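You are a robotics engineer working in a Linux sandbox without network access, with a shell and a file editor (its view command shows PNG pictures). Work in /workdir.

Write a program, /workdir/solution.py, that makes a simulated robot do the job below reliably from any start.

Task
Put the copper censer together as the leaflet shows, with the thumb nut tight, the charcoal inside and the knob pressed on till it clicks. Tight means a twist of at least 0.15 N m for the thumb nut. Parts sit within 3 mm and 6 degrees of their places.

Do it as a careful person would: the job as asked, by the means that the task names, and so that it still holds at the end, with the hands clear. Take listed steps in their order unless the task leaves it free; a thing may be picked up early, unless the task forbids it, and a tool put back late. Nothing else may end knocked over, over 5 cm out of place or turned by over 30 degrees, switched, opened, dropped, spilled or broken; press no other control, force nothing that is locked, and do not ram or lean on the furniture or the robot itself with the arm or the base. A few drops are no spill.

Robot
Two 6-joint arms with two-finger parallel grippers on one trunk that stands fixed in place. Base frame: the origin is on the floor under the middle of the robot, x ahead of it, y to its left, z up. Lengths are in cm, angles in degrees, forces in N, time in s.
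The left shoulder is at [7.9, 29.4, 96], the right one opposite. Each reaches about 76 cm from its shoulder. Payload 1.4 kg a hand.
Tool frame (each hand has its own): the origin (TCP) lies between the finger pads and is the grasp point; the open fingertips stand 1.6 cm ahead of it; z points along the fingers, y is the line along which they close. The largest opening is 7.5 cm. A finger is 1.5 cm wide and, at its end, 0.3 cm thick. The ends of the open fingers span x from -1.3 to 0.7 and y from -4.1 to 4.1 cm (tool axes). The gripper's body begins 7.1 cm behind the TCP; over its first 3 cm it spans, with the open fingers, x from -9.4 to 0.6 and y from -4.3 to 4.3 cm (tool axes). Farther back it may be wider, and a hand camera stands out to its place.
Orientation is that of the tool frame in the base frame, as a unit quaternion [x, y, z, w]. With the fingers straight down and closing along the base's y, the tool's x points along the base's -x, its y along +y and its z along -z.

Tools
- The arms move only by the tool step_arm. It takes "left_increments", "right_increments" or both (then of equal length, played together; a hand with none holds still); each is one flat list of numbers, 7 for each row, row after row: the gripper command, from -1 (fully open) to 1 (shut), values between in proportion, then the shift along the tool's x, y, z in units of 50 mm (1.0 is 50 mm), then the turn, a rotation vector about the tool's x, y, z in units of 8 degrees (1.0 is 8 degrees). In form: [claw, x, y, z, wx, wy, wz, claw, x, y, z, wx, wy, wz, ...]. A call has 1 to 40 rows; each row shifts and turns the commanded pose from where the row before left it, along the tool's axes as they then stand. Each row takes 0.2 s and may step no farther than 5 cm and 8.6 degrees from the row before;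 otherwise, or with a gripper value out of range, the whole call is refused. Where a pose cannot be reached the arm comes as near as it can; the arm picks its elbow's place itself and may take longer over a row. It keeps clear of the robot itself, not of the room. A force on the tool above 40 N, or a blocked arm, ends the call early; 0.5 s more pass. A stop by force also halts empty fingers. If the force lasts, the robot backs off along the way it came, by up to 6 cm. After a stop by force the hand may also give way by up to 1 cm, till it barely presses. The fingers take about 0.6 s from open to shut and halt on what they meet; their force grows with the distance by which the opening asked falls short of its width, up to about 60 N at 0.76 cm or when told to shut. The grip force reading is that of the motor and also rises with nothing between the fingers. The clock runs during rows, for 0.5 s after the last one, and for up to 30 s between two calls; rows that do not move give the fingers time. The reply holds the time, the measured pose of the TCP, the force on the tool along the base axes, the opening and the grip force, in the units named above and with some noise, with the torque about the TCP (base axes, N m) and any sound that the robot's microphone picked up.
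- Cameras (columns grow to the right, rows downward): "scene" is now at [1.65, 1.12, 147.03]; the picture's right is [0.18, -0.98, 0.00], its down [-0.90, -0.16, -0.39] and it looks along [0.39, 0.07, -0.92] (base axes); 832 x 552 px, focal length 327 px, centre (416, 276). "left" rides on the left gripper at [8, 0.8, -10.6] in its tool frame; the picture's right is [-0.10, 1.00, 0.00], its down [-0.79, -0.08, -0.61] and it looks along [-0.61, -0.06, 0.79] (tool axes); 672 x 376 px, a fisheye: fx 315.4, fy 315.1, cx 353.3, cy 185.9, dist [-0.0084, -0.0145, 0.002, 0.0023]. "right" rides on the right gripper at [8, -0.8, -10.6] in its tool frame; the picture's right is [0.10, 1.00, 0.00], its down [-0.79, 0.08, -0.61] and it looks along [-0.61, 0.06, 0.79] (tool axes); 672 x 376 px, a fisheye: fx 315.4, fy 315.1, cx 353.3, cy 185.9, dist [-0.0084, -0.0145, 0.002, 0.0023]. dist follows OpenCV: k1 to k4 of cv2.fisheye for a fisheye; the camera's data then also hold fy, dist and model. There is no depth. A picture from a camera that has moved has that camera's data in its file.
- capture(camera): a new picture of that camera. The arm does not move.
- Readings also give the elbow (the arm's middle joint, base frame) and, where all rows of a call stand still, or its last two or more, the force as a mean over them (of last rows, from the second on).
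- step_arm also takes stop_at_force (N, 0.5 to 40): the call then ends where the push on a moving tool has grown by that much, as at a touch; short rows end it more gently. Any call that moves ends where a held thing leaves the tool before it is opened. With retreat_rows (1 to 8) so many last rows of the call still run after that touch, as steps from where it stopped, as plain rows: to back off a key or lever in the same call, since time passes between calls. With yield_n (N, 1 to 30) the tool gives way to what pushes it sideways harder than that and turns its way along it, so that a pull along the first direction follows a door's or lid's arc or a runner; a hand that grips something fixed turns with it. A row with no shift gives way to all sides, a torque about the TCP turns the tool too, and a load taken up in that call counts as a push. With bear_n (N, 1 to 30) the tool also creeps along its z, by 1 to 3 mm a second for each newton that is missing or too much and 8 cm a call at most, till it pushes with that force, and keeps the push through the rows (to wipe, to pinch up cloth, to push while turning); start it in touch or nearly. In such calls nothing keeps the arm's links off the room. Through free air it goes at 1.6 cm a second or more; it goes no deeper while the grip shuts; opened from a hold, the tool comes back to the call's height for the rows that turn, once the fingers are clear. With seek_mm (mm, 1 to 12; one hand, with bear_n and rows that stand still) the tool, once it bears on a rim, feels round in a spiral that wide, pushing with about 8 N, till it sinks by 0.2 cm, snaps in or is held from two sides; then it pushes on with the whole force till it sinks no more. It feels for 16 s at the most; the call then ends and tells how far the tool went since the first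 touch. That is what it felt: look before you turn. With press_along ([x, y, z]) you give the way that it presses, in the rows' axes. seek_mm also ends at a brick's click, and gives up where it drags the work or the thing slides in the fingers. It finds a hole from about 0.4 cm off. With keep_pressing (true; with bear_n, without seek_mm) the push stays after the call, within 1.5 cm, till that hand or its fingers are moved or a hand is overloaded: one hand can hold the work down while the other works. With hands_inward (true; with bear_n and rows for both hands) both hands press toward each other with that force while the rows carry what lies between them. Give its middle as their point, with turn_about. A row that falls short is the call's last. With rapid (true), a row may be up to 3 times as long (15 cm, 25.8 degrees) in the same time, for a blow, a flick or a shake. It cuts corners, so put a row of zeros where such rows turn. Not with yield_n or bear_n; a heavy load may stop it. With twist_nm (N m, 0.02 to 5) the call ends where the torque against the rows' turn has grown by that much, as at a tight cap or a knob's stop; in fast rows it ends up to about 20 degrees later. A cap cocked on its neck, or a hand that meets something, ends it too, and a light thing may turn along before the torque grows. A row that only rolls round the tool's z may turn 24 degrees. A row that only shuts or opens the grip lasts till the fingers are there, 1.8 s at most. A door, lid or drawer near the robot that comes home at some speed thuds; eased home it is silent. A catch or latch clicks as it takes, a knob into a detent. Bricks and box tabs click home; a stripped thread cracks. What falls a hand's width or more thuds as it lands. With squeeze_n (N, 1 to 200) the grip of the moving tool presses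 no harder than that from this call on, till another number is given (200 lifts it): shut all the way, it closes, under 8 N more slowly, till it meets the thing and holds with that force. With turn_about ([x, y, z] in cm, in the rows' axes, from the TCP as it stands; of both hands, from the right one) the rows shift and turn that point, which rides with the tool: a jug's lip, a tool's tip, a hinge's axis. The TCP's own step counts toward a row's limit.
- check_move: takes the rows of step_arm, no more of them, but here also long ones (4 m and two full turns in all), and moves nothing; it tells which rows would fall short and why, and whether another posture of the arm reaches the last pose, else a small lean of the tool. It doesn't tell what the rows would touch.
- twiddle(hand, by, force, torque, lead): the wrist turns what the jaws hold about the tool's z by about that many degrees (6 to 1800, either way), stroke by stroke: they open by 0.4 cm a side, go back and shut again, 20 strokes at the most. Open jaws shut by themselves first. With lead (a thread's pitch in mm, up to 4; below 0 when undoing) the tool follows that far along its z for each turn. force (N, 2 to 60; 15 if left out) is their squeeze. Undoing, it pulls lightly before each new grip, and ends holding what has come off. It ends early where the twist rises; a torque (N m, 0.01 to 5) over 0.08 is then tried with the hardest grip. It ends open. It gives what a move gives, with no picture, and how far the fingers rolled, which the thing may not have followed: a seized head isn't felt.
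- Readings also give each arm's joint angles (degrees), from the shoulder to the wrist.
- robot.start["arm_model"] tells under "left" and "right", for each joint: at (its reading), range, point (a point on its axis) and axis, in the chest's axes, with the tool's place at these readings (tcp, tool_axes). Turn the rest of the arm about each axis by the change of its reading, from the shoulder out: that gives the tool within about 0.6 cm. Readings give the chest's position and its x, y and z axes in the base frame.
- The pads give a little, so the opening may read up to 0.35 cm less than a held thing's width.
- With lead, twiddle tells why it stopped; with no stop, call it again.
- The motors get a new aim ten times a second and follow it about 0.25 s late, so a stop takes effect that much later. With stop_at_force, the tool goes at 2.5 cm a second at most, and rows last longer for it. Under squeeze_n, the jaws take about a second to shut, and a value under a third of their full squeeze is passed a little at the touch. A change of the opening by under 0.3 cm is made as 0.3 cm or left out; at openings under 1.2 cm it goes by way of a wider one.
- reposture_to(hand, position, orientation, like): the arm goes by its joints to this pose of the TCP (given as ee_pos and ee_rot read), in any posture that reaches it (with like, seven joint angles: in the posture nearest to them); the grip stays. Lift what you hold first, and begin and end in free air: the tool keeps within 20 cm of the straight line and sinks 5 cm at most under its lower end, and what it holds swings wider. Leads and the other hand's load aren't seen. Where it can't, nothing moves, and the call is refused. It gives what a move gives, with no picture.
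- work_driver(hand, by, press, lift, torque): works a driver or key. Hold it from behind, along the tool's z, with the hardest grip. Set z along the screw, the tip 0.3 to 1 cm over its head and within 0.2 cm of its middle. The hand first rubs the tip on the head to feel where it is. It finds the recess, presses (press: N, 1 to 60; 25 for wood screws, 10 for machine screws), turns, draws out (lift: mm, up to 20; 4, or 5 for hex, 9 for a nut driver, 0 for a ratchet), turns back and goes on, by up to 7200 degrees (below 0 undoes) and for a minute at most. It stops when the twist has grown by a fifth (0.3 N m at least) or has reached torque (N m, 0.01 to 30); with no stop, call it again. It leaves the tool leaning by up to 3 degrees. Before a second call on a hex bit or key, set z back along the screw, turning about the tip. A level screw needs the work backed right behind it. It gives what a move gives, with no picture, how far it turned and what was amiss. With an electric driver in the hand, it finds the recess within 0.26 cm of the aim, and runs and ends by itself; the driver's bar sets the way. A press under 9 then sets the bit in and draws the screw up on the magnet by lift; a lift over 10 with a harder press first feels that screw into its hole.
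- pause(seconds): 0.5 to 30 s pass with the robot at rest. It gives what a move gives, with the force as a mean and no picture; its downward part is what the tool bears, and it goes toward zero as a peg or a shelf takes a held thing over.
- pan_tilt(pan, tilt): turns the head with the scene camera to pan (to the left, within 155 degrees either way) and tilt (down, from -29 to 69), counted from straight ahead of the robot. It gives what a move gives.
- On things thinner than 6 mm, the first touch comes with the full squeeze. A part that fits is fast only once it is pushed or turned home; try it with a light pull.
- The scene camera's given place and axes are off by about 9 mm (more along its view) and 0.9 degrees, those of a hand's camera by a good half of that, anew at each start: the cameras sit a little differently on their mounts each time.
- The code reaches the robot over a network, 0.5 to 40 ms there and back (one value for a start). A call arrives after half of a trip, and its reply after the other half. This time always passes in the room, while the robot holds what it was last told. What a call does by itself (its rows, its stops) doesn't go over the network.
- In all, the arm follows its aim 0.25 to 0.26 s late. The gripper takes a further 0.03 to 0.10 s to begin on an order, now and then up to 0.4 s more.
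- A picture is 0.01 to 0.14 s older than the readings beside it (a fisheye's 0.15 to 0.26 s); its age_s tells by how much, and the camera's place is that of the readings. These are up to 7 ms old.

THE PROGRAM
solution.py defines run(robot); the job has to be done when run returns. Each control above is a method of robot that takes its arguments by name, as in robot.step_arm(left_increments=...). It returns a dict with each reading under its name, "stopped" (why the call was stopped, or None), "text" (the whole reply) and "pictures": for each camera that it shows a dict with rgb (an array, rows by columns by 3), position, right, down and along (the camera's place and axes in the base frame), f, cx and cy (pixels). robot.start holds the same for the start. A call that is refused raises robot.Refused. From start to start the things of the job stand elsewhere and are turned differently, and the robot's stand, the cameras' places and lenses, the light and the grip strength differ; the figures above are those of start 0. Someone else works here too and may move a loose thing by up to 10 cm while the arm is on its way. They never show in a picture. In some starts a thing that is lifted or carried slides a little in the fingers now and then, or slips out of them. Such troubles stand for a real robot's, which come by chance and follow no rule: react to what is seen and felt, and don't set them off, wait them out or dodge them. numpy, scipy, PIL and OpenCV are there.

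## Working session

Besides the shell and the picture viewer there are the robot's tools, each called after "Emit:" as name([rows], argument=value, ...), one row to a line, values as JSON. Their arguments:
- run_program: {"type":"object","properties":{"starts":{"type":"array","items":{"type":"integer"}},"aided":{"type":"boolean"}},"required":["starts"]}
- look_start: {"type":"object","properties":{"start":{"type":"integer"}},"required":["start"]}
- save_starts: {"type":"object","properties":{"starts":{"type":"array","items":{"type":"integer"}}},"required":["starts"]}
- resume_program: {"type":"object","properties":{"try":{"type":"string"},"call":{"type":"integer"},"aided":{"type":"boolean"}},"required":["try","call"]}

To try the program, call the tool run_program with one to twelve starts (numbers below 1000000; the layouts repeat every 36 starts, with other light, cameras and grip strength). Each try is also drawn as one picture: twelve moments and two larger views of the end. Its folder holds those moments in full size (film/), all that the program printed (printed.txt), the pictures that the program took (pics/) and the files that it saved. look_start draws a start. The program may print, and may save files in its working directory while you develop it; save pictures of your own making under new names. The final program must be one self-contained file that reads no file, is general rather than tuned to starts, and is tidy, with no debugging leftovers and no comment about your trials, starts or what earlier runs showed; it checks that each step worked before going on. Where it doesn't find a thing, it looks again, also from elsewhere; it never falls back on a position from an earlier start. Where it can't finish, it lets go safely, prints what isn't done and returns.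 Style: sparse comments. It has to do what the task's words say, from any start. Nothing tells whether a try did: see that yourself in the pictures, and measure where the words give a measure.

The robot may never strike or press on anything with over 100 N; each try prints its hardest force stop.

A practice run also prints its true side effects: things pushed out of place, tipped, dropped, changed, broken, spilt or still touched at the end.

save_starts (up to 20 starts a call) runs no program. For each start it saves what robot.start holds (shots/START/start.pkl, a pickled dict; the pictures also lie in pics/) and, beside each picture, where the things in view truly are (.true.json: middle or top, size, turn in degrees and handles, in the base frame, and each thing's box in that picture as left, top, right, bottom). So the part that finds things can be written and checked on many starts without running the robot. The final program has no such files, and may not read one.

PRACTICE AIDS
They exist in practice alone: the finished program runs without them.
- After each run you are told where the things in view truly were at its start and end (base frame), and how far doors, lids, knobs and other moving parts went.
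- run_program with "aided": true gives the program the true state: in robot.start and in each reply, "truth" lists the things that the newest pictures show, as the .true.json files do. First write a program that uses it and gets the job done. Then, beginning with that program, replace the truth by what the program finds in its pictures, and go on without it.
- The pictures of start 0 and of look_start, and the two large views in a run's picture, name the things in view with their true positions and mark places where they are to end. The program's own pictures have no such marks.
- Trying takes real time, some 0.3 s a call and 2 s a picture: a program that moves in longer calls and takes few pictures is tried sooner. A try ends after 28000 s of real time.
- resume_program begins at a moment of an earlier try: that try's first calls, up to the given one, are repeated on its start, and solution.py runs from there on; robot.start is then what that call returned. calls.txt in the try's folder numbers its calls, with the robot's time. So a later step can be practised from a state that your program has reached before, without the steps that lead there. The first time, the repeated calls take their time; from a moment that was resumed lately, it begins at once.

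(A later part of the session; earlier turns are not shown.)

```bash
cd /workdir; cat dev/vision.py dev/sight.py dev/fingers.py dev/survey.py
```

```text
class Camera:
    """A picture with the place of the camera that took it."""

    def __init__(self, shot):
        self.rgb = np.asarray(shot['rgb'], np.float32)
        self.size = np.array(self.rgb.shape[1::-1])
        self.at = np.array(shot['position'], float)
        self.R = Rotation.from_matrix(np.array([shot['right'], shot['down'], shot['along']]).T).as_matrix()
        self.f = np.array([shot['f'], shot.get('fy', shot['f'])])
        self.centre = np.array([shot['cx'], shot['cy']])
        self.dist = np.array(shot['dist']) if shot.get('model') == 'fisheye' else None

    def bend(self, angle):
        return angle * (1 + sum(k * angle ** (2 * i + 2) for i, k in enumerate(self.dist)))

    def project(self, points):
        c = (points - self.at) @ self.R
        if self.dist is None:
            return c[..., :2] / np.maximum(c[..., 2:], 1e-3) * self.f + self.centre
        r = np.maximum(np.hypot(c[..., :1], c[..., 1:2]), 1e-9)
        return c[..., :2] / r * self.bend(np.minimum(np.arctan2(r, c[..., 2:]), 1.5)) * self.f + self.centre

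    def rays(self, pixels):
        m = (pixels - self.centre) / self.f
        if self.dist is None:
            return unit(np.concatenate([m, np.ones_like(m[..., :1])], -1)) @ self.R.T
        r = np.maximum(np.linalg.norm(m, axis=-1, keepdims=True), 1e-9)
        angle = r.copy()
        for _ in range(6):
            angle += r - self.bend(angle)
        return np.concatenate([m / r * np.sin(angle), np.cos(angle)], -1) @ self.R.T

    def sees(self, pixels, margin=3):
        inside = np.all((pixels >= margin) & (pixels < self.size - margin), -1)
        if self.dist is not None:
            inside &= np.linalg.norm((pixels - self.centre) / self.f, axis=-1) < 1.03
        return inside


def sample(image, pixels):
    pixels = pixels.astype(np.float32)
    return cv2.remap(image, pixels[..., 0], pixels[..., 1], cv2.INTER_LINEAR, borderMode=cv2.BORDER_REPLICATE)


class Shape:
    """A solid of revolution. Each piece is a material with its profile (r, z), run with the solid on the left."""

    def __init__(self, *pieces, creases=(), solid=True):
        a, b, stuff, joined = [], [], [], []
        for material, profile in pieces:
            profile = np.array(profile, float).reshape(-1, 2)
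            a += list(profile[:-1])
            b += list(profile[1:])
            stuff += [material] * (len(profile) - 1)
            joined += [True] * (len(profile) - 2) + [False]
        self.solid, self.creases = solid, np.array(creases, float).reshape(-1, 2)
        self.a, self.b, self.stuff = np.array(a), np.array(b), np.array(stuff)
        self.run = unit(self.b - self.a)
        self.normal = np.c_[self.run[:, 1], -self.run[:, 0]]
        self.radius, self.height = np.maximum(self.a, self.b).max(0)
        self.corners = [i for i in np.flatnonzero(joined) if self.run[i] @ self.normal[i + 1] > 0]

    def hit(self, eye, rays):
        """Distance along each ray to the surface and the piece of the profile that it meets; in the shape's frame."""
        d = rays[:, None, :]
        nr, nz = self.normal.T
        c = (self.normal * self.a).sum(1)
        g0, g1 = c - nz * eye[2], -nz * d[..., 2]
        A = nr ** 2 * (d[..., 0] ** 2 + d[..., 1] ** 2) - g1 ** 2
        B = nr ** 2 * (d[..., 0] * eye[0] + d[..., 1] * eye[1]) - g0 * g1
        C = nr ** 2 * (eye[0] ** 2 + eye[1] ** 2) - g0 ** 2
        square = np.where(np.abs(nr) < 1e-6, 0, B * B - A * C)
        root = np.sqrt(np.maximum(square, 0))
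        best = np.full(A.shape, np.inf)
        for sign in (-1, 1):
            t = (-B + sign * root) / np.where(np.abs(A) < 1e-12, 1e-12, A)
            r = np.hypot(eye[0] + t * d[..., 0], eye[1] + t * d[..., 1]) - self.a[:, 0]
            z = eye[2] + t * d[..., 2] - self.a[:, 1]
            along = r * self.run[:, 0] + z * self.run[:, 1]
            on = (square >= 0) & (t > 0) & (np.abs(r * nr + z * nz) < 1e-4)
            on &= (along >= 0) & (along <= np.linalg.norm(self.b - self.a, axis=1))
            best = np.where(on, np.minimum(best, t), best)
        return best.min(1), best.argmin(1)

    def edges(self, eye, gap):
        """Points where an edge may show, with tangent, outward way, piece of the profile and whether it is a crease."""
        rho, phi0 = max(np.hypot(eye[0], eye[1]), 1e-6), np.arctan2(eye[1], eye[0])
        nr, nz = self.normal.T
        level = nr * self.a[:, 0] - nz * (eye[2] - self.a[:, 1])
        out = []

        def add(r, z, phi, n, circle, i, crease):
            c, s, o = np.cos(phi + phi0), np.sin(phi + phi0), np.ones_like(phi)
            tangent = [-s, c, 0 * o] if circle else [self.run[i, 0] * c, self.run[i, 0] * s, self.run[i, 1] * o]
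            out.append(np.c_[r * c, r * s, z * o, *tangent, n[0] * c, n[0] * s, n[1] * o, i * o, crease * o])

        def around(r):
            n = max(12, int(2 * np.pi * r / gap))
            return (np.arange(n) + 0.5) * 2 * np.pi / n

        for i in self.corners:
            phi = around(self.b[i, 0])
            phi = phi[(nr[i] * rho * np.cos(phi) > level[i]) != (nr[i + 1] * rho * np.cos(phi) > level[i + 1])]
            add(*self.b[i], phi, self.normal[i] + self.normal[i + 1], True, i, False)
        for i in np.flatnonzero((nr > 0.05) & (np.abs(level) < nr * rho)):
            n = int(np.linalg.norm(self.b[i] - self.a[i]) / gap + 0.5)
            r, z = (self.a[i] + (np.arange(n)[:, None] + 0.5) / max(n, 1) * (self.b[i] - self.a[i])).T
            for sign in (-1, 1):
                add(r, z, np.full(n, sign * np.arccos(level[i] / (nr[i] * rho))), self.normal[i], False, i, False)
        for r, z in self.creases:
            add(r, z, around(max(r, 0.6)), (-1, 0), True, np.linalg.norm(self.b - (r, z), axis=1).argmin(), True)
        out = np.vstack(out)
        return out[:, :3], out[:, 3:6], out[:, 6:9], out[:, 9].astype(int), out[:, 10] > 0


class Body:
    """A shape standing at `at` (the middle of its underside), with its axis along `up`."""

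    def __init__(self, shape, at, up=UP):
        self.shape, self.at, self.up = shape, np.array(at, float), unit(np.array(up, float))

    def axes(self):
        x = unit(np.cross([0.0, 1.0, 0.0] if abs(self.up[1]) < 0.9 else UP, self.up))
        return np.c_[x, np.cross(self.up, x), self.up]

    def point(self, height):
        return self.at + height * self.up

    def middle(self):
        return self.point(self.shape.height / 2)

    def top(self):
        return self.at[2] + self.shape.height

    def moved(self, R, shift):
        return Body(self.shape, R @ self.at + shift, R @ self.up)

    def hit(self, eye, rays):
        R = self.axes()
        return self.shape.hit((eye - self.at) @ R, rays @ R)

    def overlaps(self, other, eye):
        ways = [body.middle() - eye for body in (self, other)]
        sizes = [np.hypot(body.shape.radius, body.shape.height / 2) for body in (self, other)]
        spread = sum(np.arcsin(min(size / np.linalg.norm(way), 1)) for size, way in zip(sizes, ways))
        return unit(ways[0]) @ unit(ways[1]) > np.cos(spread)

    def outline(self, cam, others=(), gap=2.5):
        """Visible edge points: in space, in the picture, their outward normals there, materials, and creases."""
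        R = self.axes()
        pixel = np.linalg.norm(self.middle() - cam.at) / cam.f[0]
        X, tangent, way, piece, crease = self.shape.edges((cam.at - self.at) @ R, gap * pixel)
        X, tangent, way = X @ R.T + self.at, tangent @ R.T, way @ R.T
        far = np.linalg.norm(X - cam.at, axis=1)
        out = unit(np.cross(tangent, X - cam.at))
        out *= np.where((out * way).sum(1) < 0, -1, 1)[:, None]
        keep = self.hit(cam.at, unit(X - cam.at + out * 0.004 * ~crease[:, None]))[0] > far - 0.12
        behind, what = self.hit(cam.at, unit(X + 1.5 * pixel * out - cam.at))
        stuff = self.shape.stuff[piece]
        keep &= crease | np.isinf(behind) | (self.shape.stuff[what] != stuff)
        for other in filter(lambda other: self.overlaps(other, cam.at), others):
            for step in (-2, 2):
                behind, what = other.hit(cam.at, unit(X + step * pixel * out - cam.at))
                keep &= behind > far
                if step > 0:
                    keep &= crease | np.isinf(behind) | (other.shape.stuff[what] != stuff)
        uv = cam.project(X)
        along = unit(cam.project(X + 0.01 * tangent) - uv + 1e-12)
        normal = np.c_[along[:, 1], -along[:, 0]]
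        normal *= np.sign(((cam.project(X + 0.01 * out) - uv) * normal).sum(1))[:, None]
        keep &= cam.sees(uv)
        return X[keep], uv[keep], normal[keep], stuff[keep], crease[keep]


def ramp(x, a, b):
    return np.clip((x - a) / (b - a), 0, 1)


def table_colour(cam):
    """The grey of the table's middle, which the other colours are measured against."""
    grid = np.stack(np.meshgrid(np.arange(43, 55, 0.5), np.arange(-20, 20, 0.5), [TABLE]), -1).reshape(1, -1, 3)
    uv = cam.project(grid)
    px = sample(cv2.blur(cam.rgb, (3, 3)), uv)[cam.sees(uv)]
    px = px[px.mean(1) > 0.6 * np.percentile(px.mean(1), 75)]
    tint = np.log((px[:, 0] + px[:, 1] + 8) / (px[:, 2] + 4))
    return np.median(px[tint <= np.percentile(tint, 50)], 0)


def materials(cam, grey):
    """For each material, a map of how much each pixel looks like it."""
    c = np.log((cv2.GaussianBlur(cam.rgb, (0, 0), 0.7) + 4) / (grey + 4)).astype(np.float32)
    u, v, light = c[..., 0] - c[..., 1], c[..., 1] - c[..., 2], c[..., 1]
    yellow = ramp(v - 1.3 * u, 0.12, 0.32)
    red = ramp(u, 0.14, 0.22) * (1 - yellow)
    shiny = u + 0.25 * light
    smooth = cv2.GaussianBlur(np.dstack([u, v]), (0, 0), 1.0)
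    return {'green': ramp(u, -0.035, -0.075) * ramp(v, 0.03, 0.09) * ramp(light, -1.1, -0.8),
            'brass': yellow * ramp(u, 0.0, 0.08),
            'copper': red * ramp(shiny, 0.12, 0.24),
            'wood': red * ramp(shiny, 0.36, 0.22) * ramp(light, -0.25, -0.5),
            'black': ramp(light, -0.65, -0.9) * ramp(u, 0.2, 0.1),
            'table': ramp(np.abs(smooth[..., 0]), 0.09, 0.05) * ramp(np.abs(smooth[..., 1]), 0.08, 0.05)
            * ramp(light, -0.8, -0.6) * ramp(light, 0.3, 0.2)}


def stuff_along(cam, stuff, pixels):
    out = np.zeros(pixels.shape[:2], np.float32)
    for material in set(stuff):
        out[stuff == material] = sample(cam.looks[material], pixels[stuff == material])
    return out


def search(cam, bodies, reach, others=(), scales=(1.0,)):
    """Slide the bodies' outline over the picture, up to `reach` cm; gives the best score and the shift in space."""
    uv, normal, stuff, core = [], [], [], []
    for body in bodies:
        _, at, out, material, crease = body.outline(cam, [b for b in [*bodies, *others] if b is not body])
        uv, normal, stuff = [*uv, *at[~crease]], [*normal, *out[~crease]], [*stuff, *material[~crease]]
        core += list((at[~crease] + cam.project(body.middle())) / 2)
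    if len(uv) < 12:
        return None, np.zeros(3)
    uv, normal, stuff, core = (np.array(v)[::1 + len(uv) // 90] for v in (uv, normal, stuff, core))
    middle = np.mean([body.middle() for body in bodies], 0)
    far, centre = np.linalg.norm(middle - cam.at), cam.project(middle)
    pixel = far / cam.f[0]
    band = np.clip(0.14 * max(body.shape.radius for body in bodies) / pixel, 1.5, 4)
    n = min(int(reach / pixel / (0.6 * band)) + 1, 60)
    steps = np.arange(-n, n + 1) * 0.6 * band
    shifts = np.stack(np.meshgrid(steps, steps), -1).reshape(1, -1, 2)
    best = (-1.0, None, None)
    for scale in scales:
        at, deep = (centre + (p - centre) * scale for p in (uv, core))
        inner, within, outer = (stuff_along(cam, stuff, p[:, None] + shifts) for p in
                                (at - band * normal, deep, at + band * normal))
        shown = 1 - sample(cam.hidden, at[:, None] + shifts)
        share = 0.25 * (len(bodies) == 1 and bodies[0].shape.solid)
        score = (shown * ((1 - share) * inner + share * within - outer)).sum(0)
        score /= np.maximum(shown.sum(0), 0.45 * len(at))
        if score.max() > best[0]:
            best = (float(score.max()), shifts[0, score.argmax()], scale)
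    score, shift, scale = best
    return score, cam.at + cam.rays(centre + shift) * far / scale - middle


def match(cam, body, others, reach):
    """Look across the outline for the picture's edges; gives the points, normals, offsets in pixels and weights."""
    X, uv, normal, stuff, crease = body.outline(cam, others)
    keep = sample(cam.hidden, uv[None])[0] < 0.5 if len(X) else slice(None)
    X, uv, normal, stuff, crease = X[keep], uv[keep], normal[keep], stuff[keep], crease[keep]
    if not len(X):
        return X, normal, np.zeros(0), np.zeros(0), crease
    s = np.arange(-reach - 3, reach + 3.1, 0.5)
    line = uv[:, None] + s[:, None] * normal[:, None]
    beside = normal[:, None, ::-1] * [1, -1]
    colour = sum(sample(cam.rgb, line + k * beside) for k in (-1, 0, 1)) / 3
    change = colour[:, 8:-4] - colour[:, 4:-8]
    slope = np.linalg.norm(colour[:, 2:] - colour[:, :-2], axis=2)
    slope = cv2.GaussianBlur(slope, (5, 1), 1.0)
    like = stuff_along(cam, stuff, line)
    inside, outside = like[:, 1:-11], like[:, 11:-1]
    fits = np.where(crease[:, None], inside * ramp(-change.sum(2) / (colour[:, 4:-8].sum(2) + 20), 0.03, 0.3),
                    np.clip(inside - outside, 0, 1))
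    mid = slope[:, 5:-5]
    peak = (mid >= slope[:, 4:-6]) & (mid > slope[:, 6:-4])
    merit = peak * fits * np.sqrt(mid) * np.exp(-0.5 * (s[6:-6] / reach) ** 2)
    rows, k = np.arange(len(X)), merit.argmax(1)
    a, b, c = (slope[rows, k + 5 + i] for i in (-1, 0, 1))
    offset = s[k + 6] + 0.25 * (a - c) / np.minimum(a - 2 * b + c, -1e-6)
    weight = (merit[rows, k] > 0) * ramp(fits[rows, k], 0.15, 0.6) * ramp(b, 2, 9)
    return X, normal, np.where(weight > 0, offset, 0), weight, crease


def pull(cam, X, normal):
    """How many pixels each edge point moves along its normal for each cm that it moves in space."""
    uv = cam.project(X)
    return np.stack([((cam.project(X + 1e-3 * e) - uv) * normal).sum(1) * 1e3 for e in np.eye(3)], 1)


def evidence(cam, body, others, reach):
    """The edges found for a body: points, pulls, offsets, weights for a fit, and the share that fits."""
    X, normal, offset, weight, crease = match(cam, body, others, reach)
    share = ((weight > 0.05) & (np.abs(offset) < 1.0))[~crease].sum() / max((~crease).sum(), 15)
    weight = weight / (1 + (offset / (0.25 * reach)) ** 2) ** 2
    return X, pull(cam, X, normal), offset, weight / 0.4 ** 2 / (1 + weight.sum() / 50), share


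def fit_body(cam, body, others, loose, tilt, start=None):
    """Fit a body's place and axis to the picture, within about `loose` cm and `tilt` degrees of where it is."""
    prior = np.diag(1 / np.r_[np.ones(3) * loose, np.ones(3) * np.radians(tilt)] ** 2)
    middle, x = body.middle(), np.r_[np.zeros(3) if start is None else start, 0, 0, 0]
    for reach in (6, 4, 3, 2, 2, 0):
        fitted = body.moved(turn(x[3:]), middle + x[:3] - turn(x[3:]) @ middle)
        if reach:
            X, G, offset, weight, share = evidence(cam, fitted, others, reach)
            J = np.c_[G, np.cross(X - middle - x[:3], G)]
            x += np.linalg.solve(J.T @ (J * weight[:, None]) + prior, J.T @ (weight * offset) - prior @ x)
    return fitted, share


FINGER = np.array([[0.86, 0.18, 1.3], [0.86, 0.62, -1.3], [0.86, 2.35, -5.6],
                   [-0.14, 0.0, 1.25], [-2.64, 0.0, -1.3], [-7.04, 0.1, -5.6]])


def finger_corners(side, width):
    """The outer edge on the camera's side, then the inner edge on the far side; from the tip up, in tool axes."""
    return (FINGER + [0, width / 2, 0]) * [1, side, 1]


def find_mount(cam, p, R, width):
    """How far the camera sits from its stated place (tool axes), from the fingers' outline; with the contrast found."""
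    points, normals = [], []
    for side in (1, -1):
        v = finger_corners(side, width) @ R.T + p
        middle = cam.project(v[[1, 4]]).mean(0)
        for a, b in ((v[0], v[1]), (v[1], (v[1] + v[2]) / 2), (v[3] * 0.7 + v[4] * 0.3, v[4])):
            line = a + np.linspace(0.05, 0.95, 10)[:, None] * (b - a)
            across = unit(cam.project(b) - cam.project(a))[::-1] * [1, -1]
            points.append(line)
            normals.append(np.tile(across * np.sign(across @ (cam.project(line[5]) - middle)), (10, 1)))
    points, normals = np.vstack(points), np.vstack(normals)
    grey = cv2.GaussianBlur(cam.rgb.mean(2), (0, 0), 0.6)
    best, score = np.zeros(3), 0.0
    for step, n, band in ((0.15, 10, 3.0), (0.05, 7, 1.5), (0.02, 5, 1.0)):
        k = np.arange(-n, n + 1) * step
        shifts = best + np.stack(np.meshgrid(k, k, k), -1).reshape(-1, 3)
        uv = cam.project(points - (shifts @ R.T)[:, None])
        inner, outer = sample(grey, uv - band * normals), sample(grey, uv + band * normals)
        contrast = ((outer - inner) / (outer + inner + 10)).mean(1)
        best, score = shifts[contrast.argmax()], max(score, contrast.max())
    return best, score


def finger_mask(cam, p, R, width):
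    mask = np.zeros(cam.rgb.shape[:2], np.uint8)
    u = np.linspace(0, 1, 8)[:, None]
    for side in (1, -1):
        v = finger_corners(side, width)
        v = np.vstack([v, v[:3] * [1, 0, 1] + [0, side * width / 2, 0]]).reshape(3, 3, 3)
        for a, b in zip(u[:-1], u[1:]):
            for k, stretch in ((0, 1.0), (1, 1.3)):
                piece = np.vstack([v[:, k] + stretch * t * (v[:, k + 1] - v[:, k]) for t in (a, b)])
                cv2.fillConvexPoly(mask, cv2.convexHull(np.int32(cam.project(piece @ R.T + p).round())), 1)
    y = np.linspace(-1, 1, 15) * (width / 2 + 3)
    body = np.r_[np.c_[0.7 + 0 * y, y, -6.2 + 0 * y], np.c_[0.7 + 0 * y, -y, -14 + 0 * y]]
    cv2.fillPoly(mask, [np.int32(cam.project(body @ R.T + p))], 1)
    return cv2.dilate(mask, cv2.getStructuringElement(cv2.MORPH_ELLIPSE, (7, 7))).astype(np.float32)


def on_level(cam, point, z):
    """Where the ray through a point meets the level z."""
    return cam.at + (point - cam.at) * (z - cam.at[2]) / (point[2] - cam.at[2])


def ring(n):
    angle = np.arange(n) * 2 * np.pi / n
    return np.c_[np.cos(angle), np.sin(angle), 0 * angle]


def table_around(cam, body):
    """The share of the ground round a body that looks like the table."""
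    rings = np.stack([body.at + ring(24) * (body.shape.radius + gap) for gap in (1.2, 2.2)])
    free = np.isinf(body.hit(cam.at, unit(rings.reshape(-1, 3) - cam.at))[0])
    return float(sample(cam.looks['table'], cam.project(rings)).ravel()[free].mean())


def find_on_table(cam, group, known):
    """Where the scene picture best shows a group of bodies (the first on the table), apart from known ones."""
    base = group[0]
    best, half = (0.55 if base.shape.solid else 0.4, None), UP * np.mean([b.middle()[2] - TABLE for b in group])
    tile = np.stack(np.meshgrid(np.arange(-4, 4.1, 0.5), np.arange(-4, 4.1, 0.5), [min(half[2], 2.5)]), -1)[:, :, 0]
    for x in np.arange(25, 78, 7.0):
        for y in np.arange(-56, 57, 7.0):
            at = np.array([x, y, TABLE])
            uv = cam.project(at + tile)
            if (sample(cam.looks[base.shape.stuff[0]], uv) * cam.sees(uv)).sum() < 4:
                continue
            for reach, scales in ((4.0, (1.0,)), (0.8, (0.95, 1.05))):
                score, shift = search(cam, [b.moved(np.eye(3), at - base.at) for b in group], reach, scales=scales)
                at = on_level(cam, at + shift + half, TABLE + half[2]) - half
            ray = unit(at + half - cam.at)[None]
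            if score and score > best[0] and all(np.isinf(other.hit(cam.at, ray)[0][0]) for other in known):
                score *= ramp(table_around(cam, Body(base.shape, at)), 0.1, 0.45)
                best = max(best, (score, at), key=lambda b: b[0])
    return best[1]


def find_bounds(cam, parts):
    """The table's front edge (x), the span of y that surely is table, and the leaflet's foot (x, least y, most y)."""
    low = min(part.at[1] - part.shape.radius for part in parts)
    high = max(part.at[1] + part.shape.radius for part in parts)
    xs, ys = np.arange(18, 85, 0.5), np.arange(low - 5, high + 5, 0.5)
    uv = cam.project(np.stack(np.meshgrid(xs, ys, [TABLE], indexing='ij'), -1)[:, :, 0])
    table = sample(cam.looks['table'], uv)[:, np.abs(ys - (low + high) / 2) < 20].mean(1) > 0.8
    front = min([part.at[0] - part.shape.radius for part in parts] + list(xs[table][:1] + 2.0))
    colour = sample(cv2.blur(cam.rgb, (3, 3)), uv) / cam.grey
    paper = (colour.min(2) > 1.05) & (colour[..., 1] > 1.13) & (xs > front + 15)[:, None]
    rows = np.flatnonzero(paper.sum(1) > 40)
    if not len(rows):
        return front, (low, high), (max(part.at[0] + part.shape.radius for part in parts), low, high)
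    span = ys[paper[rows[0]:rows[0] + 6].mean(0) > 0.5]
    return front, (low, high), (xs[rows[0]] - 1.0, np.median(span) - 24, np.median(span) + 24)
```

```bash
cd /workdir; cat seg.sh ov.sh; ls runs | tail -20; for r in runs/031_*; do echo == $r; awk '/STEP press the knob/{f=1} f' $r/dbg.txt | grep -E "peck|press|MISS|snap|SITS|RETRY|held knob" | cut -c1-230 | sed -e 's/LOOK.*held knob/held/' | tail -22; done | head -150
```

```text
#!/bin/bash
# seg.sh RUN from to [width]
awk -v a=$2 -v b=$3 '$1>=a && $1<=b' runs/$1/dbg.txt | grep -v -e ' nudge' -e ' dip ' -e ' search' -e '  at ' -e ' lift ' -e '   fit' -e 'still' -e CHECKP | sed -e 's/shift.*held/held/' -e 's/ shift \[.*//' -e 's/np.float64//g' -e 's/; the commanded pose.*//' | cut -c1-${4:-190}
#!/bin/bash
for d in runs/$1*; do echo "== $d"; grep -e STEP -e RETRY -e TROUBLE -e DONE -e SITS -e TIGHT -e '!' $d/dbg.txt | sed -e 's/np.float64//g' -e 's/ rel [0-9]* base.*//' | awk '/STEP/{s=s" "$1; next} {print}END{print "steps at" s}' | cut -c1-${2:-170}; done
029_start105
029_start106
030_start101
030_start102
030_start105
030_start108
030_start111
030_start115
031_start110
031_start112
031_start113
031_start114
031_start117
031_start118
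031_start119
031_start121
031_start122
031_start124
031_start128
031_start139
== runs/031_start110
471 STEP press the knob on 1056 64
486 LOOK right p [45.8   2.46 78.22] shift [ 0.36 -0.19 -0.39] twist [ 0.23  1.79 -1.01] foot[0.51 0.07] stem[ 0.41 -0.03] dish[ 0.41 -0.03] bowl[0.51 0.07] nut[0.51 0.07] pan[0.41 0.07] disc[ 0.31 -0.03] lid[ 0.41 -0.03] held kno
489 LOOK right p [44.57 -8.27 98.16] shift [ 0.38 -0.17 -0.2 ] twist [-0.16  0.56 -0.73] foot[0.46 0.02] stem[ 0.36 -0.08] dish[ 0.36 -0.08] bowl[0.46 0.02] nut[0.46 0.02] pan[0.36 0.02] disc[ 0.26 -0.08] lid[ 0.36 -0.08] held kno
493 held at [44
495    peck [0. 0.] -> [0.08 0.01] -0.73
497    press 10 [-0.11 -0.02 -1.03]
498   ! step_arm None {'heard': 'snap'}
498    press 16 [-0.08 -0.05 -1.2 ]
502 held at [44
502    MISS [ 0.01 -0.01 -0.8 ] TRUE knob off [0.  0.1] z -0.03 tilt 3 rel 87 base yaw -130
508    SITS knob [ 0.04  0.02 -0.02] tilt 2.0 0.91 TRUE knob off [0.1 0.1] z -0.03 tilt 0 rel 26 base yaw -69
== runs/031_start112
501 STEP press the knob on 1062 44
515 held at [51.88 13.85 76.12] up [-1.64  0.8 ] tilt 1.8/0 err [ 0.55 -0.03  0.27] rel-foot est [10.88 10.77] err [0.15 0.19]
518 held at [40.94  3.06 94.96] up [-3
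522 held at [41.1   3.25 93.43] up [-1
528    peck [0. 0.] -> [ 0.01 -0.09] -0.57
530    press 10 [-0.12 -0.13 -0.83]
531   ! step_arm None {'heard': 'snap'}
531    press 16 [-0.19 -0.2  -0.96]
535 held at [41.07  3.3  90.77
535    MISS [ 0.02  0.05 -0.77] TRUE knob off [ 0.  -0.1] z -0.03 tilt 3 rel 177 base yaw 109
542    SITS knob [-0.   -0.02  0.04] tilt 2.5 0.96 TRUE knob off [0. 0.] z -0.03 tilt 0 rel 104 base yaw -178
== runs/031_start113
468 STEP press the knob on 1057 49
483 LOOK right p [36.43  6.85 77.91] shift [-0.02  0.4  -0.13] twist [-6.29  2.   -1.75] foot[ 0.69 -1.33] stem[ 0.69 -1.43] dish[ 0.69 -1.43] bowl[ 0.69 -1.33] nut[ 0.69 -1.33] pan[ 0.69 -1.43] disc[ 0.59 -1.43] lid[ 0.69 -1.33] 
487 LOOK right p [41.1  -3.44 97.9 ] shift [0.05 0.36 0.26] twist [-5.91  1.07 -1.54] foot[ 0.49 -1.19] stem[ 0.49 -1.29] dish[ 0.49 -1.29] bowl[ 0.49 -1.19] nut[ 0.49 -1.19] pan[ 0.49 -1.29] disc[ 0.39 -1.29] lid[ 0.49 -1.19] hel
490 LOOK right p [40.43 -3.65 94.56] shift [0.08 0.33 0.1 ] twist [-5.6   0.78 -1.49] foot[ 0.37 -1.08] stem[ 0.37 -1.18] dish[ 0.37 -1.18] bowl[ 0.37 -1.08] nut[ 0.37 -1.08] pan[ 0.37 -1.18] disc[ 0.27 -1.18] lid[ 0.37 -1.08] hel
493   ! step_arm None {'heard': 'snap'}
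493    peck [0. 0.] -> [ 0.09 -0.01] -0.65
495    press 10 [-0.08 -0.11 -0.7 ]
496    press 16 [-0.1  -0.15 -0.75]
497    press 22 [-0.15 -0.21 -1.05]
501 LOOK right p [40.33 -3.45 92.57] shift [ 0.1   0.34 -0.09] twist [-5.35  0.65 -1.47] foot[ 0.34 -1.11] stem[ 0.34 -1.21] dish[ 0.34 -1.21] bowl[ 0.34 -1.11] nut[ 0.34 -1.11] pan[ 0.24 -1.21] disc[ 0.24 -1.21] lid[ 0.34 -1.11] 
501    MISS [ 0.01 -0.02 -0.79] TRUE knob off [0. 0.] z 0.07 tilt 0 rel 263 base yaw -60
508    SITS knob [0.01 0.01 0.02] tilt 1.6 0.94 TRUE knob off [0. 0.] z -0.03 tilt 0 rel 288 base yaw -85
== runs/031_start114
589 STEP press the knob on 1184 54
604 LOOK right p [39.04  1.36 78.15] shift [-0.15 -2.28 -0.85] twist [ 3.88 -0.84 -0.61] foot[-0.34 -0.95] stem[-0.34 -0.95] dish[-0.34 -0.95] bowl[-0.34 -0.95] nut[-0.34 -0.95] pan[-0.44 -0.95] disc[-0.34 -0.85] lid[-0.24 -0.95] 
607 LOOK right p [44.9  -9.33 97.48] shift [-0.18 -2.12 -0.67] twist [ 4.27 -1.76 -0.37] foot[-0.25 -1.42] stem[-0.25 -1.42] dish[-0.25 -1.42] bowl[-0.25 -1.42] nut[-0.25 -1.42] pan[-0.35 -1.42] disc[-0.25 -1.32] lid[-0.15 -1.42] 
610 LOOK right p [44.75 -9.69 95.  ] shift [-0.18 -2.12 -0.64] twist [ 4.13 -1.79 -0.36] foot[-0.25 -1.42] stem[-0.25 -1.42] dish[-0.25 -1.42] bowl[-0.25 -1.42] nut[-0.25 -1.42] pan[-0.35 -1.42] disc[-0.25 -1.32] lid[-0.15 -1.42] 
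615    peck [0. 0.] -> [0.07 0.19] -0.85
617    press 10 [-0.14  0.1  -1.16]
618   ! step_arm None {'heard': 'snap'}
618    press 16 [-0.28  0.14 -1.51]
622 LOOK right p [44.71 -9.65 92.6 ] shift [-0.14 -2.16 -0.45] twist [ 3.9  -1.51 -0.4 ] foot[-0.42 -1.25] stem[-0.42 -1.25] dish[-0.42 -1.25] bowl[-0.42 -1.25] nut[-0.42 -1.25] pan[-0.52 -1.25] disc[-0.42 -1.15] lid[-0.32 -1.25] 
622    MISS [-0.02 -0.07 -0.69] TRUE knob off [0.1 0. ] z 0.07 tilt 3 rel 67 base yaw -72
628    SITS knob [0.03 0.03 0.01] tilt 2.9 0.95 TRUE knob off [-0.1  0. ] z -0.03 tilt 0 rel 72 base yaw -77
== runs/031_start117
710 STEP press the knob on 1424 58
724 held at [37
728 held at [51.99 18.76 95.
731 held at [51.17 18.87 
736    peck [0. 0.] -> [ 0.04 -0.07] -0.56
738    press 10 [-0.07 -0.12 -0.85]
739   ! step_arm None {'heard': 'snap'}
739    press 16 [-0.07 -0.11 -1.03]
743 held at [
743    MISS [ 0.04  0.05 -0.77] TRUE knob off [0.1 0. ] z -0.03 tilt 3 rel 111 base yaw -141
749    SITS knob [-0.01  0.01  0.05] tilt 1.9 0.96 TRUE knob off [-0.1 -0.1] z -0.03 tilt 0 rel 246 base yaw 84
== runs/031_start118
542 STEP press the knob on 1129 57
556 held at [48.5  -0.8  76.07] up [-0.41 -0.72] tilt 0.8/1 err [-0.01 -0.12  0.22] rel-foot est [ 2.3  12.54] err [ 0.09 -0.08]
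560 LOOK right p [ 45.61 -13.59  97.66] shift [-0.06  0.24  0.06] twist [-0.93 -0.68 -0.31] foot[-0.13 -0.17] stem[-0.13 -0.07] dish[-0.13 -0.07] bowl[-0.13 -0.07] nut[-0.13 -0.17] pan[-0.13 -0.07] disc[-0.03 -0.07] lid[-0.13 -0.1
563 LOOK right p [ 46.11 -13.5   95.6 ] shift [-0.05  0.21  0.11] twist [-1.03 -0.77 -0.3 ] foot[-0.15 -0.08] stem[-0.15  0.02] dish[-0.15  0.02] bowl[-0.15  0.02] nut[-0.15 -0.08] pan[-0.15  0.02] disc[-0.05  0.02] lid[-0.15 -0.0
570    peck [0. 0.] -> [0.04 0.07] -0.58
572    press 10 [-0.08 -0.03 -0.71]
573    press 16 [-0.11  0.05 -0.79]
574    press 22 [-0.21  0.03 -1.15]
578 LOOK right p [ 46.12 -13.33  93.44] shift [-0.04  0.18  0.01] twist [-1.02 -0.6  -0.33] foot[-0.2   0.01] stem[-0.2   0.11] dish[-0.2   0.11] bowl[-0.2   0.11] nut[-0.2   0.01] pan[-0.2   0.11] disc[-0.1   0.11] lid[-0.1   0.0
578    MISS [-0.03 -0.08 -0.46] TRUE knob off [0.1 0. ] z 0.27 tilt 6 rel 276 base yaw -77
582 LOOK right p [ 46.26 -13.27  95.77] shift [-0.04  0.19 -0.01] twist [-0.89 -0.48 -0.35] foot[-0.19 -0.01] stem[-0.19  0.09] dish[-0.19  0.09] bowl[-0.19  0.09] nut[-0.19 -0.01] pan[-0.19  0.09] disc[-0.09  0.09] lid[-0.09 -0.0
584    peck [-0.13 -0.02] -> [-0.02 -0.02] -0.56
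586    press 10 [-0.02 -0.07 -0.76]
587    press 16 [-0.04 -0.05 -0.83]
588    press 22 [-0.08 -0.09 -1.05]
592 LOOK right p [ 46.2  -13.28  93.37] shift [-0.05  0.18 -0.06] twist [-1.14 -0.69 -0.34] foot[-0.17  0.05] stem[-0.17  0.15] dish[-0.17  0.15] bowl[-0.17  0.15] nut[-0.17  0.05] pan[-0.17  0.15] disc[-0.07  0.15] lid[-0.17  0.0
592    MISS [-0.03 -0.07 -0.54] TRUE knob off [0.1 0.1] z 0.27 tilt 7 rel 276 base yaw -77
599    SITS knob [-0.02 -0.01  0.11] tilt 2.4 0.94 TRUE knob off [0.  0.1] z 0.17 tilt 0 rel 348 base yaw -148
== runs/031_start119
== runs/031_start121
626 STEP press the knob on 1276 74
644 held at [57.39 21.3  76.35] up [-1.97  0.5 ] tilt 2.0/1 err [-0.25 -0.59  0.2 ] rel-foot est [16.41 10.43] err [0.27 0.04]
647 held at [41.11 10.81 9
650 held at [41.31 10.78 9
654    peck [0. 0.] -> [0.04 0.06] -0.66
656    press 10 [-0.06  0.1  -0.87]
657   ! step_arm None {'heard': 'snap'}
657    press 16 [-0.08  0.11 -1.  ]
661 held at [41.09 11.03 9
661    MISS [ 0.01  0.06 -0.79] TRUE knob off [0. 0.] z 0.07 tilt 2 rel 159 base yaw -160
667    SITS knob [-0.04 -0.01  0.04] tilt 1.6 0.97 TRUE knob off [0. 0.] z -0.03 tilt 0 rel 188 base yaw 171
== runs/031_start122
530 STEP press the knob on 1117 55
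545 LOOK left p [37.47 13.58 78.25] shift [0.62 0.3  0.03] twist [-0.25  0.41  0.43] foot[ 0.69 -0.18] stem[ 0.69 -0.08] dish[ 0.79 -0.08] bowl[ 0.69 -0.18] nut[ 0.69 -0.18] pan[ 0.69 -0.08] disc[0.79 0.02] lid[ 0.69 -0.18] held k
548 held at [38.
551 held at [39.02 
555    peck [0. 0.] -> [ 0.03 -0.1 ] -0.83
557   ! step_arm None {'heard': 'snap'}
557    press 10 [-0.13 -0.09 -1.11]
561 held at [39.
561    MISS [ 0.02 -0.04 -0.82] TRUE knob off [0.1 0. ] z -0.03 tilt 3 rel 280 base yaw 121
567    SITS knob [-0.01  0.02  0.03] tilt 1.0 0.96 TRUE knob off [0. 0.] z -0.03 tilt 0 rel 336 base yaw 65
== runs/031_start124
567    peck [0. 0.] -> [-0.09  0.14] 0.0
569    press 10 [-0.02  0.19 -0.09]
570    press 16 [-0.04  0.24 -0.21]
571    press 22 [-0.1   0.23 -0.44]
575 LOOK right p [42.81 -8.93 93.75] shift [ 0.08 -0.44 -0.  ] twist [ 0.12 -1.73 -4.5 ] foot[-0.03 -0.08] stem[ 0.07 -0.08] dish[ 0.07 -0.08] bowl[ 0.07 -0.08] nut[-0.03 -0.08] pan[ 0.07 -0.08] disc[-0.03 -0.18] lid[-0.03 -0.18] 
575    MISS [-0.05  0.21  0.22] TRUE knob off [0.1 0.3] z 0.87 tilt 6 rel 202 base yaw 25
579 LOOK right p [42.89 -8.93 94.76] shift [ 0.07 -0.43 -0.13] twist [ 0.34 -1.55 -4.51] foot[ 0.01 -0.11] stem[ 0.11 -0.11] dish[ 0.11 -0.11] bowl[ 0.11 -0.11] nut[ 0.01 -0.11] pan[ 0.11 -0.11] disc[ 0.01 -0.21] lid[ 0.01 -0.21] 
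585    peck [ 0.03 -0.01] -> [-0.2  -0.02] -0.05
587    press 10 [ 0.12  0.18 -0.17]
588    press 16 [ 0.1   0.22 -0.28]
589    press 22 [ 0.53  0.42 -1.35]
593 LOOK right p [43.59 -8.67 92.74] shift [ 0.08 -0.44 -0.04] twist [ 0.09 -1.57 -4.53] foot[ 0.05 -0.11] stem[ 0.05 -0.11] dish[ 0.05 -0.11] bowl[ 0.05 -0.11] nut[ 0.05 -0.11] pan[ 0.05 -0.11] disc[-0.05 -0.21] lid[-0.05 -0.21] 
593    MISS [ 0.84  0.41 -0.65] TRUE knob off [0.9 0.5] z 0.27 tilt 44 rel 203 base yaw 25
597 LOOK right p [43.75 -8.65 94.91] shift [ 0.07 -0.43 -0.13] twist [ 0.3  -1.55 -4.52] foot[ 0.1  -0.12] stem[ 0.1  -0.12] dish[ 0.1  -0.12] bowl[ 0.1  -0.12] nut[ 0.1  -0.12] pan[ 0.1  -0.12] disc[-0.   -0.22] lid[-0.   -0.22] 
600 LOOK right p [42.2  -9.41 95.29] shift [ 0.04 -0.41 -0.08] twist [ 0.4  -1.26 -4.74] foot[ 0.28 -0.23] stem[ 0.28 -0.23] dish[ 0.28 -0.23] bowl[ 0.28 -0.23] nut[ 0.28 -0.23] pan[ 0.28 -0.23] disc[ 0.18 -0.33] lid[ 0.18 -0.33] 
606    peck [ 0.07 -0.02] -> [-0.21  0.08] -0.64
608    press 10 [ 0.06  0.2  -0.8 ]
609    press 16 [ 0.04  0.14 -0.95]
610    press 22 [-0.11  0.11 -1.56]
614 LOOK right p [43.1  -9.17 92.72] shift [ 0.06 -0.43 -0.01] twist [ 0.37 -1.47 -4.64] foot[ 0.08 -0.16] stem[ 0.08 -0.16] dish[ 0.08 -0.16] bowl[ 0.08 -0.16] nut[ 0.08 -0.16] pan[ 0.18 -0.16] disc[-0.02 -0.26] lid[ 0.08 -0.16] 
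614    MISS [ 0.31  0.14 -0.55] TRUE knob off [0.4 0.3] z 0.37 tilt 25 rel 200 base yaw 25
621    SITS knob [-0.09 -0.05  0.17] tilt 3.6 0.99 TRUE knob off [0. 0.] z 0.17 tilt 0 rel 122 base yaw 98
== runs/031_start128
585 STEP press the knob on 1160 54
602 LOOK left p [42.06 18.44 78.43] shift [ 0.85  0.05 -0.06] twist [2.37 1.73 0.03] foot[ 1.07 -0.46] stem[ 1.17 -0.46] dish[ 1.17 -0.46] bowl[ 1.17 -0.46] nut[ 1.07 -0.46] pan[ 1.17 -0.56] disc[ 1.27 -0.26] lid[ 1.17 -0.46] held
605 held at [43.72  4.62 9
608 held at [42.65  4.6  9
613    peck [0. 0.] -> [0.13 0.05] -0.86
615   ! step_arm None {'heard': 'snap'}
615    press 10 [-0.03  0.08 -1.17]
619 held at [42.71  4.58 9
619    MISS [ 0.02  0.03 -0.82] TRUE knob off [ 0.  -0.1] z -0.03 tilt 3 rel 232 base yaw -62
625    SITS knob [-0.02  0.03  0.01] tilt 1.3 0.99 TRUE knob off [0. 0.] z -0.03 tilt 0 rel 65 base yaw 105
== runs/031_start139
640 STEP press the knob on 1217 57
658 held at [66.88  5.13 76.87] up [-0.53  0.95] tilt 1.1/1 err [ 1.06 -0.15  0.22] rel-foot est [16.12 -9.38] err [0.1  0.04]
662 held at [47.85 -1.54 75.69] up [-0.61  0.63] tilt 0.9/1 err [ 0.93 -0.42 -0.16] rel-foot est [ -2.91 -16.05] err [-0.02 -0.23]
665 held at [48.21 -1.39 73.96] up [-0.79  0.78] tilt 1.1/1 err [ 1.09 -0.18 -0.19] rel-foot est [ -2.55 -15.91] err [0.14 0.01]
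686 held at [48.06 -1.35 75.82] up [0.64 0.27] tilt 0.7/1 err [ 1.17 -0.15  0.27] rel-foot est [ -2.7  -15.86] err [0.21 0.04]
690 held at [50.
693 held at [51.
698    peck [0. 0.] -> [-0.09 -0.11] -0.08
700    press 10 [-0.18  0.   -0.93]
701    press 16 [-0.21 -0.08 -1.06]
702    press 22 [-0.35 -0.01 -1.57]
```

```bash
cd /workdir; ./ov.sh 031_start119 200; grep -n "STEP" runs/031_start119/dbg.txt
```

```text
== runs/031_start119
85    SITS stem [ 0.06 -0.03 -0.06] tilt 0.3 0.96 TRUE stem off [0.1 0. ] z 0.02 tilt 0
138    SITS dish [-0.09  0.07  0.16] tilt 2.0 0.88 TRUE dish off [0. 0.] z 0.01 tilt 0
285    SITS bowl [-0.08  0.03  0.03] tilt 0.5 0.67 TRUE bowl off [ 0.  -0.1] z 0.05 tilt 0
447 TIGHT TRUE nut off [0. 0.] z 0.06 tilt 0
481 RETRY the fire pan is not where it was
531    SITS pan [-0.03 -0.02 -0.01] tilt 0.0 0.53 TRUE pan off [-0.1  0. ] z 0.01 tilt 0
568 RETRY the charcoal is not where it was
634    SITS disc [0. 0. 0.] tilt 0.0 0.0 TRUE disc off [ 0.2 -0.1] z 2.54 tilt 1
637    SITS disc [0. 0. 0.] tilt 0.0 0.0 TRUE disc off [-2.6  0.7] z 3.44 tilt 16
637 RETRY the charcoal is not on the censer
670 RETRY cannot find the charcoal
684   ! step_arm None {'heard': 'thud, thud, thud'}
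703 RETRY cannot find the charcoal
735 RETRY cannot find the charcoal
764 RETRY the charcoal is not where it was
764 TROUBLE the charcoal is not where it was
steps at 0 11 45 85 138 285 348 447 531
1:0 STEP find the parts 0 0
36:11 STEP stand the foot within reach 43 4
118:45 STEP put the stem on the rod 138 19
223:85 STEP put the ash dish on the rod 194 22
336:138 STEP put the bowl on the rod 286 25
635:285 STEP start the thumb nut 567 35
762:348 STEP tighten the thumb nut 668 38
825:447 STEP stand the fire pan in the bowl 1018 43
992:531 STEP lay the charcoal on the pan 1126 50
```

```bash
cd /workdir; ./seg.sh 031_start119 568 640 230
```

```text
568 LOOK left p [39.91 -9.24 76.25]
568 RETRY the charcoal is not where it was
572 travel left [ 20.  50. 100.] z 84.28124904519838 margin 0.3 31
575 found disc [39.83 -9.46 74.  ] [0.23 0.34]
575 PICK disc (15, 0, (-49.38054288326408), (-21.47007851241858), array([46.21, 14.17, 85.22])) left
575 travel left [39.66 -9.27 80.55] z 84.54592582628906 margin 0.4 42
579 LOOK left p [38.99 -9.5  80.66]
584 LOOK left p [39.67 -9.45 77.24]
587 LOOK left p [40.12 -9.35 76.59]
587    miss [ 0.03 -0.16  0.37]
588    miss [-0.08 -0.06  0.08]
589    width 3.2 moved [-0.19  0.15 -0.35]
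592    hold 0.92 [-0.09 -0.05 -0.03] [ 0.63  0.79 -0.15]
592 LOOK left p [39.95 -9.22 78.01] held disc at [40.29 -9.71 76.2 ] up [0.15 1.64] tilt 1.6/0 err [0.59 0.21 0.04] rel-foot est [ -5.93 -23.88] err [-0.12  0.14]
592 travel left [45.71 14.4  91.04] z 86.0079081168124 margin 0.0 20
595    hold 0.98 [-0.02  0.    0.01] [ 0.5  -0.46 -0.13]
595 LOOK left p [46.22 14.38 91.29] held disc at [46.76 14.17 89.47] up [-0.99 -0.76] tilt 1.3/1 err [ 0.65  0.36 -0.09] rel-foot est [ 0.74 -0.27] err [0.13 0.02]
598    hold 0.77 [-0.   -0.03 -0.01] [-0.21 -0.38  0.05]
598 LOOK left p [45.38 14.52 88.66] held disc at [45.87 14.24 86.84] up [0.11 0.05] tilt 0.1/1 err [ 0.67  0.24 -0.02] rel-foot est [-0.17 -0.12] err [ 0.13 -0.02]
598    over [-0.17 -0.12  0.12]
605    peck [0. 0.] -> [-0.   -0.02  0.13]
607    hold 1.0 [-0.01  0.01  0.01] [ 0.29 -0.29 -0.07]
607 LOOK left p [45.61 14.59 87.3 ] held disc at [46.09 14.36 85.45] up [ 0.38 -1.72] tilt 1.8/2 err [ 0.59  0.14 -0.11] rel-foot est [0.13 0.07] err [ 0.14 -0.05]
607    MISS [0.13 0.07 0.23] TRUE disc off [0.1 0.1] z 0.34 tilt 2 rel 182 base yaw -107
612    hold 0.44 [-0.01 -0.01  0.01] [ 0.36 -0.55 -0.08]
612    hold again 1.0 0.47 [-0.05 -0.    0.05] [ 1.34 -2.34 -0.25]
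612 LOOK left p [45.83 14.51 88.26] held disc at [46.37 14.25 86.42] up [-1.67 -1.52] tilt 2.3/1 err [ 0.55  0.13 -0.04] rel-foot est [0.34 0.01] err [ 0.03 -0.01]
616    peck [-0.09 -0.05] -> [-0.03 -0.14  0.12]
618    hold 1.0 [ 0.01  0.01 -0.  ] [-0.25  0.13  0.06]
618 LOOK left p [45.52 14.36 87.33] held disc at [46.   14.1  85.48] up [ 0.5  -1.26] tilt 1.4/2 err [ 0.6   0.19 -0.08] rel-foot est [ 0.03 -0.18] err [0.13 0.  ]
618    MISS [ 0.03 -0.18  0.26] TRUE disc off [ 0.  -0.2] z 0.34 tilt 2 rel 182 base yaw -107
622    hold 0.91 [ 0.01 -0.01 -0.  ] [-0.35 -0.2   0.09]
622 LOOK left p [45.71 14.25 88.51] held disc at [46.25 13.97 86.69] up [-1.53 -0.71] tilt 1.7/1 err [ 0.53  0.16 -0.07] rel-foot est [ 0.09 -0.22] err [-0.12  0.07]
625    peck [-0.11  0.08] -> [-0.24  0.05 -0.15]
627    hold 0.0 [0. 0. 0.] [0. 0. 0.]
627    hold again None 0.0 [0. 0. 0.] [0. 0. 0.]
627 LOOK left p [45.49 14.46 87.01] held disc at [45.95 14.23 85.15] up [ 1.03 -2.16] tilt 2.4/2 err [ 0.56  0.2  -0.11] rel-foot est [-0.   -0.04] err [0.11 0.04]
627    MISS [-0.   -0.04 -0.07] TRUE disc off [ 0.  -0.1] z 0.04 tilt 2 rel 182 base yaw -107
634 LOOK left p [45.67 14.38 89.52]
634    SITS disc [0. 0. 0.] tilt 0.0 0.0 TRUE disc off [ 0.2 -0.1] z 2.54 tilt 1 rel 182 base yaw -107
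637 LOOK left p [42.69 15.46 90.28]
637    SITS disc [0. 0. 0.] tilt 0.0 0.0 TRUE disc off [-2.6  0.7] z 3.44 tilt 16 rel 182 base yaw -107
637 RETRY the charcoal is not on the censer
```

```bash
cd /workdir; python3 dev/looks.py 031_start119 587,598,607,627,634,637 2>&1 | tail -3; python3 dev/t3.py 031_start119 622 635 left | cut -c1-220; cat dev/looks.py dev/t3.py
```

```text
623 step_arm 8 [22.72 32.69 82.97 50.7  91.68 -1.3 ] [ 0.3  -1.83 -0.11 -0.47 -0.34  0.18] [45.79 14.41 88.47] z [ 0.25 -0.08 -0.97] w 3.2
624 step_arm 9 [22.77 34.81 83.01 50.75 91.6  -1.3 ] [ 0.3  -2.29 -0.16 -0.54  1.34  0.17] [45.45 14.49 86.97] z [ 0.21 -0.07 -0.98] w 3.2
625 step_arm 2 [22.77 34.91 82.96 50.78 91.58 -1.3 ] [ 0.29  2.17 -0.12 -0.6   0.37  0.18] [45.45 14.48 86.92] z [ 0.21 -0.07 -0.98] w 3.2
626 pause  [22.77 34.92 82.96 50.77 91.58 -1.3 ] [ 0.29  2.71 -0.11 -0.58  0.37  0.18] [45.45 14.48 86.91] z [ 0.21 -0.07 -0.98] w 3.2
627 capture  [22.77 34.92 82.96 50.77 91.58 -1.3 ] [ 0.29  2.71 -0.11 -0.58  0.37  0.18] [45.45 14.48 86.91] z [ 0.21 -0.07 -0.98] w 3.2
628 step_arm 4 [22.76 34.81 82.92 50.76 91.5  -1.3 ] [ 0.3   2.83 -0.08 -0.58  0.45  0.19] [45.52 14.43 87.11] z [ 0.2  -0.07 -0.98] w 3.2
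629 step_arm 4 [22.78 34.8  82.95 50.71 91.57 -1.29] [ 0.32  0.06 -0.11 -0.46  0.29  0.19] [45.53 14.43 87.1 ] z [ 0.2  -0.07 -0.98] w 3.27
630 step_arm 7 [22.81 33.42 82.91 50.7  91.6  -1.3 ] [ 0.29  1.44 -0.07 -0.45  0.25  0.19] [45.73 14.33 88.09] z [ 0.22 -0.08 -0.97] w 3.27
631 step_arm 2 [22.74 32.07 82.96 50.67 91.49 -1.3 ] [ 0.37 -0.8  -0.12 -0.47  0.35  0.19] [45.9  14.29 89.02] z [ 0.24 -0.09 -0.97] w 3.27
632 step_arm 3 [22.75 31.93 81.62 52.81 91.53 -1.29] [ 0.36 -1.35  1.21 -2.62  0.31  0.19] [45.69 14.38 89.67] z [ 0.23 -0.08 -0.97] w 3.27
633 pause  [22.76 31.92 81.59 52.88 91.52 -1.29] [ 0.32 -1.82 -1.34  0.25  0.24  0.19] [45.68 14.38 89.69] z [ 0.23 -0.08 -0.97] w 3.27
634 capture  [22.76 31.92 81.59 52.88 91.52 -1.29] [ 0.32 -1.82 -1.34  0.25  0.24  0.19] [45.68 14.38 89.69] z [ 0.23 -0.08 -0.97] w 3.27
635 step_arm 7 [ 22.37  13.09 109.23  30.36  90.23  -1.21] [  0.7   17.01 -28.98  22.78   1.54   0.1 ] [42.69 15.5  90.08] z [ 0.43 -0.18 -0.89] w 3.27
import sys,glob
from PIL import Image, ImageDraw
run=sys.argv[1]; ns=sys.argv[2].split(','); crop=tuple(int(v) for v in sys.argv[3].split(',')) if len(sys.argv)>3 else None
cols=int(sys.argv[4]) if len(sys.argv)>4 else 2; sc=float(sys.argv[5]) if len(sys.argv)>5 else 1
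ims=[]
for n in ns:
    im=Image.open(f'/workdir/runs/{run}/look{int(n):03d}.jpg')
    if crop: im=im.crop(crop)
    if sc!=1: im=im.resize((int(im.width*sc),int(im.height*sc)),Image.LANCZOS)
    ImageDraw.Draw(im).text((3,3),n,fill=(255,255,0)); ims.append(im)
w,h=ims[0].size; W=Image.new('RGB',(w*min(cols,len(ims)),h*((len(ims)+cols-1)//cols)))
for k,i in enumerate(ims): W.paste(i,((k%cols)*w,(k//cols)*h))
W.save('/workdir/pics/m1.png')
exec(open('/workdir/dev/lib.py').read())
log=pickle.load(open(f'/workdir/runs/{sys.argv[1]}/log.pkl','rb'))
for l in log[int(sys.argv[2]):int(sys.argv[3])]:
    a=l['arms'][sys.argv[4]]; R=a['R']
    print(l['n'],l['control'],len(list(l['args'].values())[0])//7 if l['control']=='step_arm' else '',a['q'],a['aim']-a['q'],a['p'],'z',R[:,2],'w',a['w'])
```

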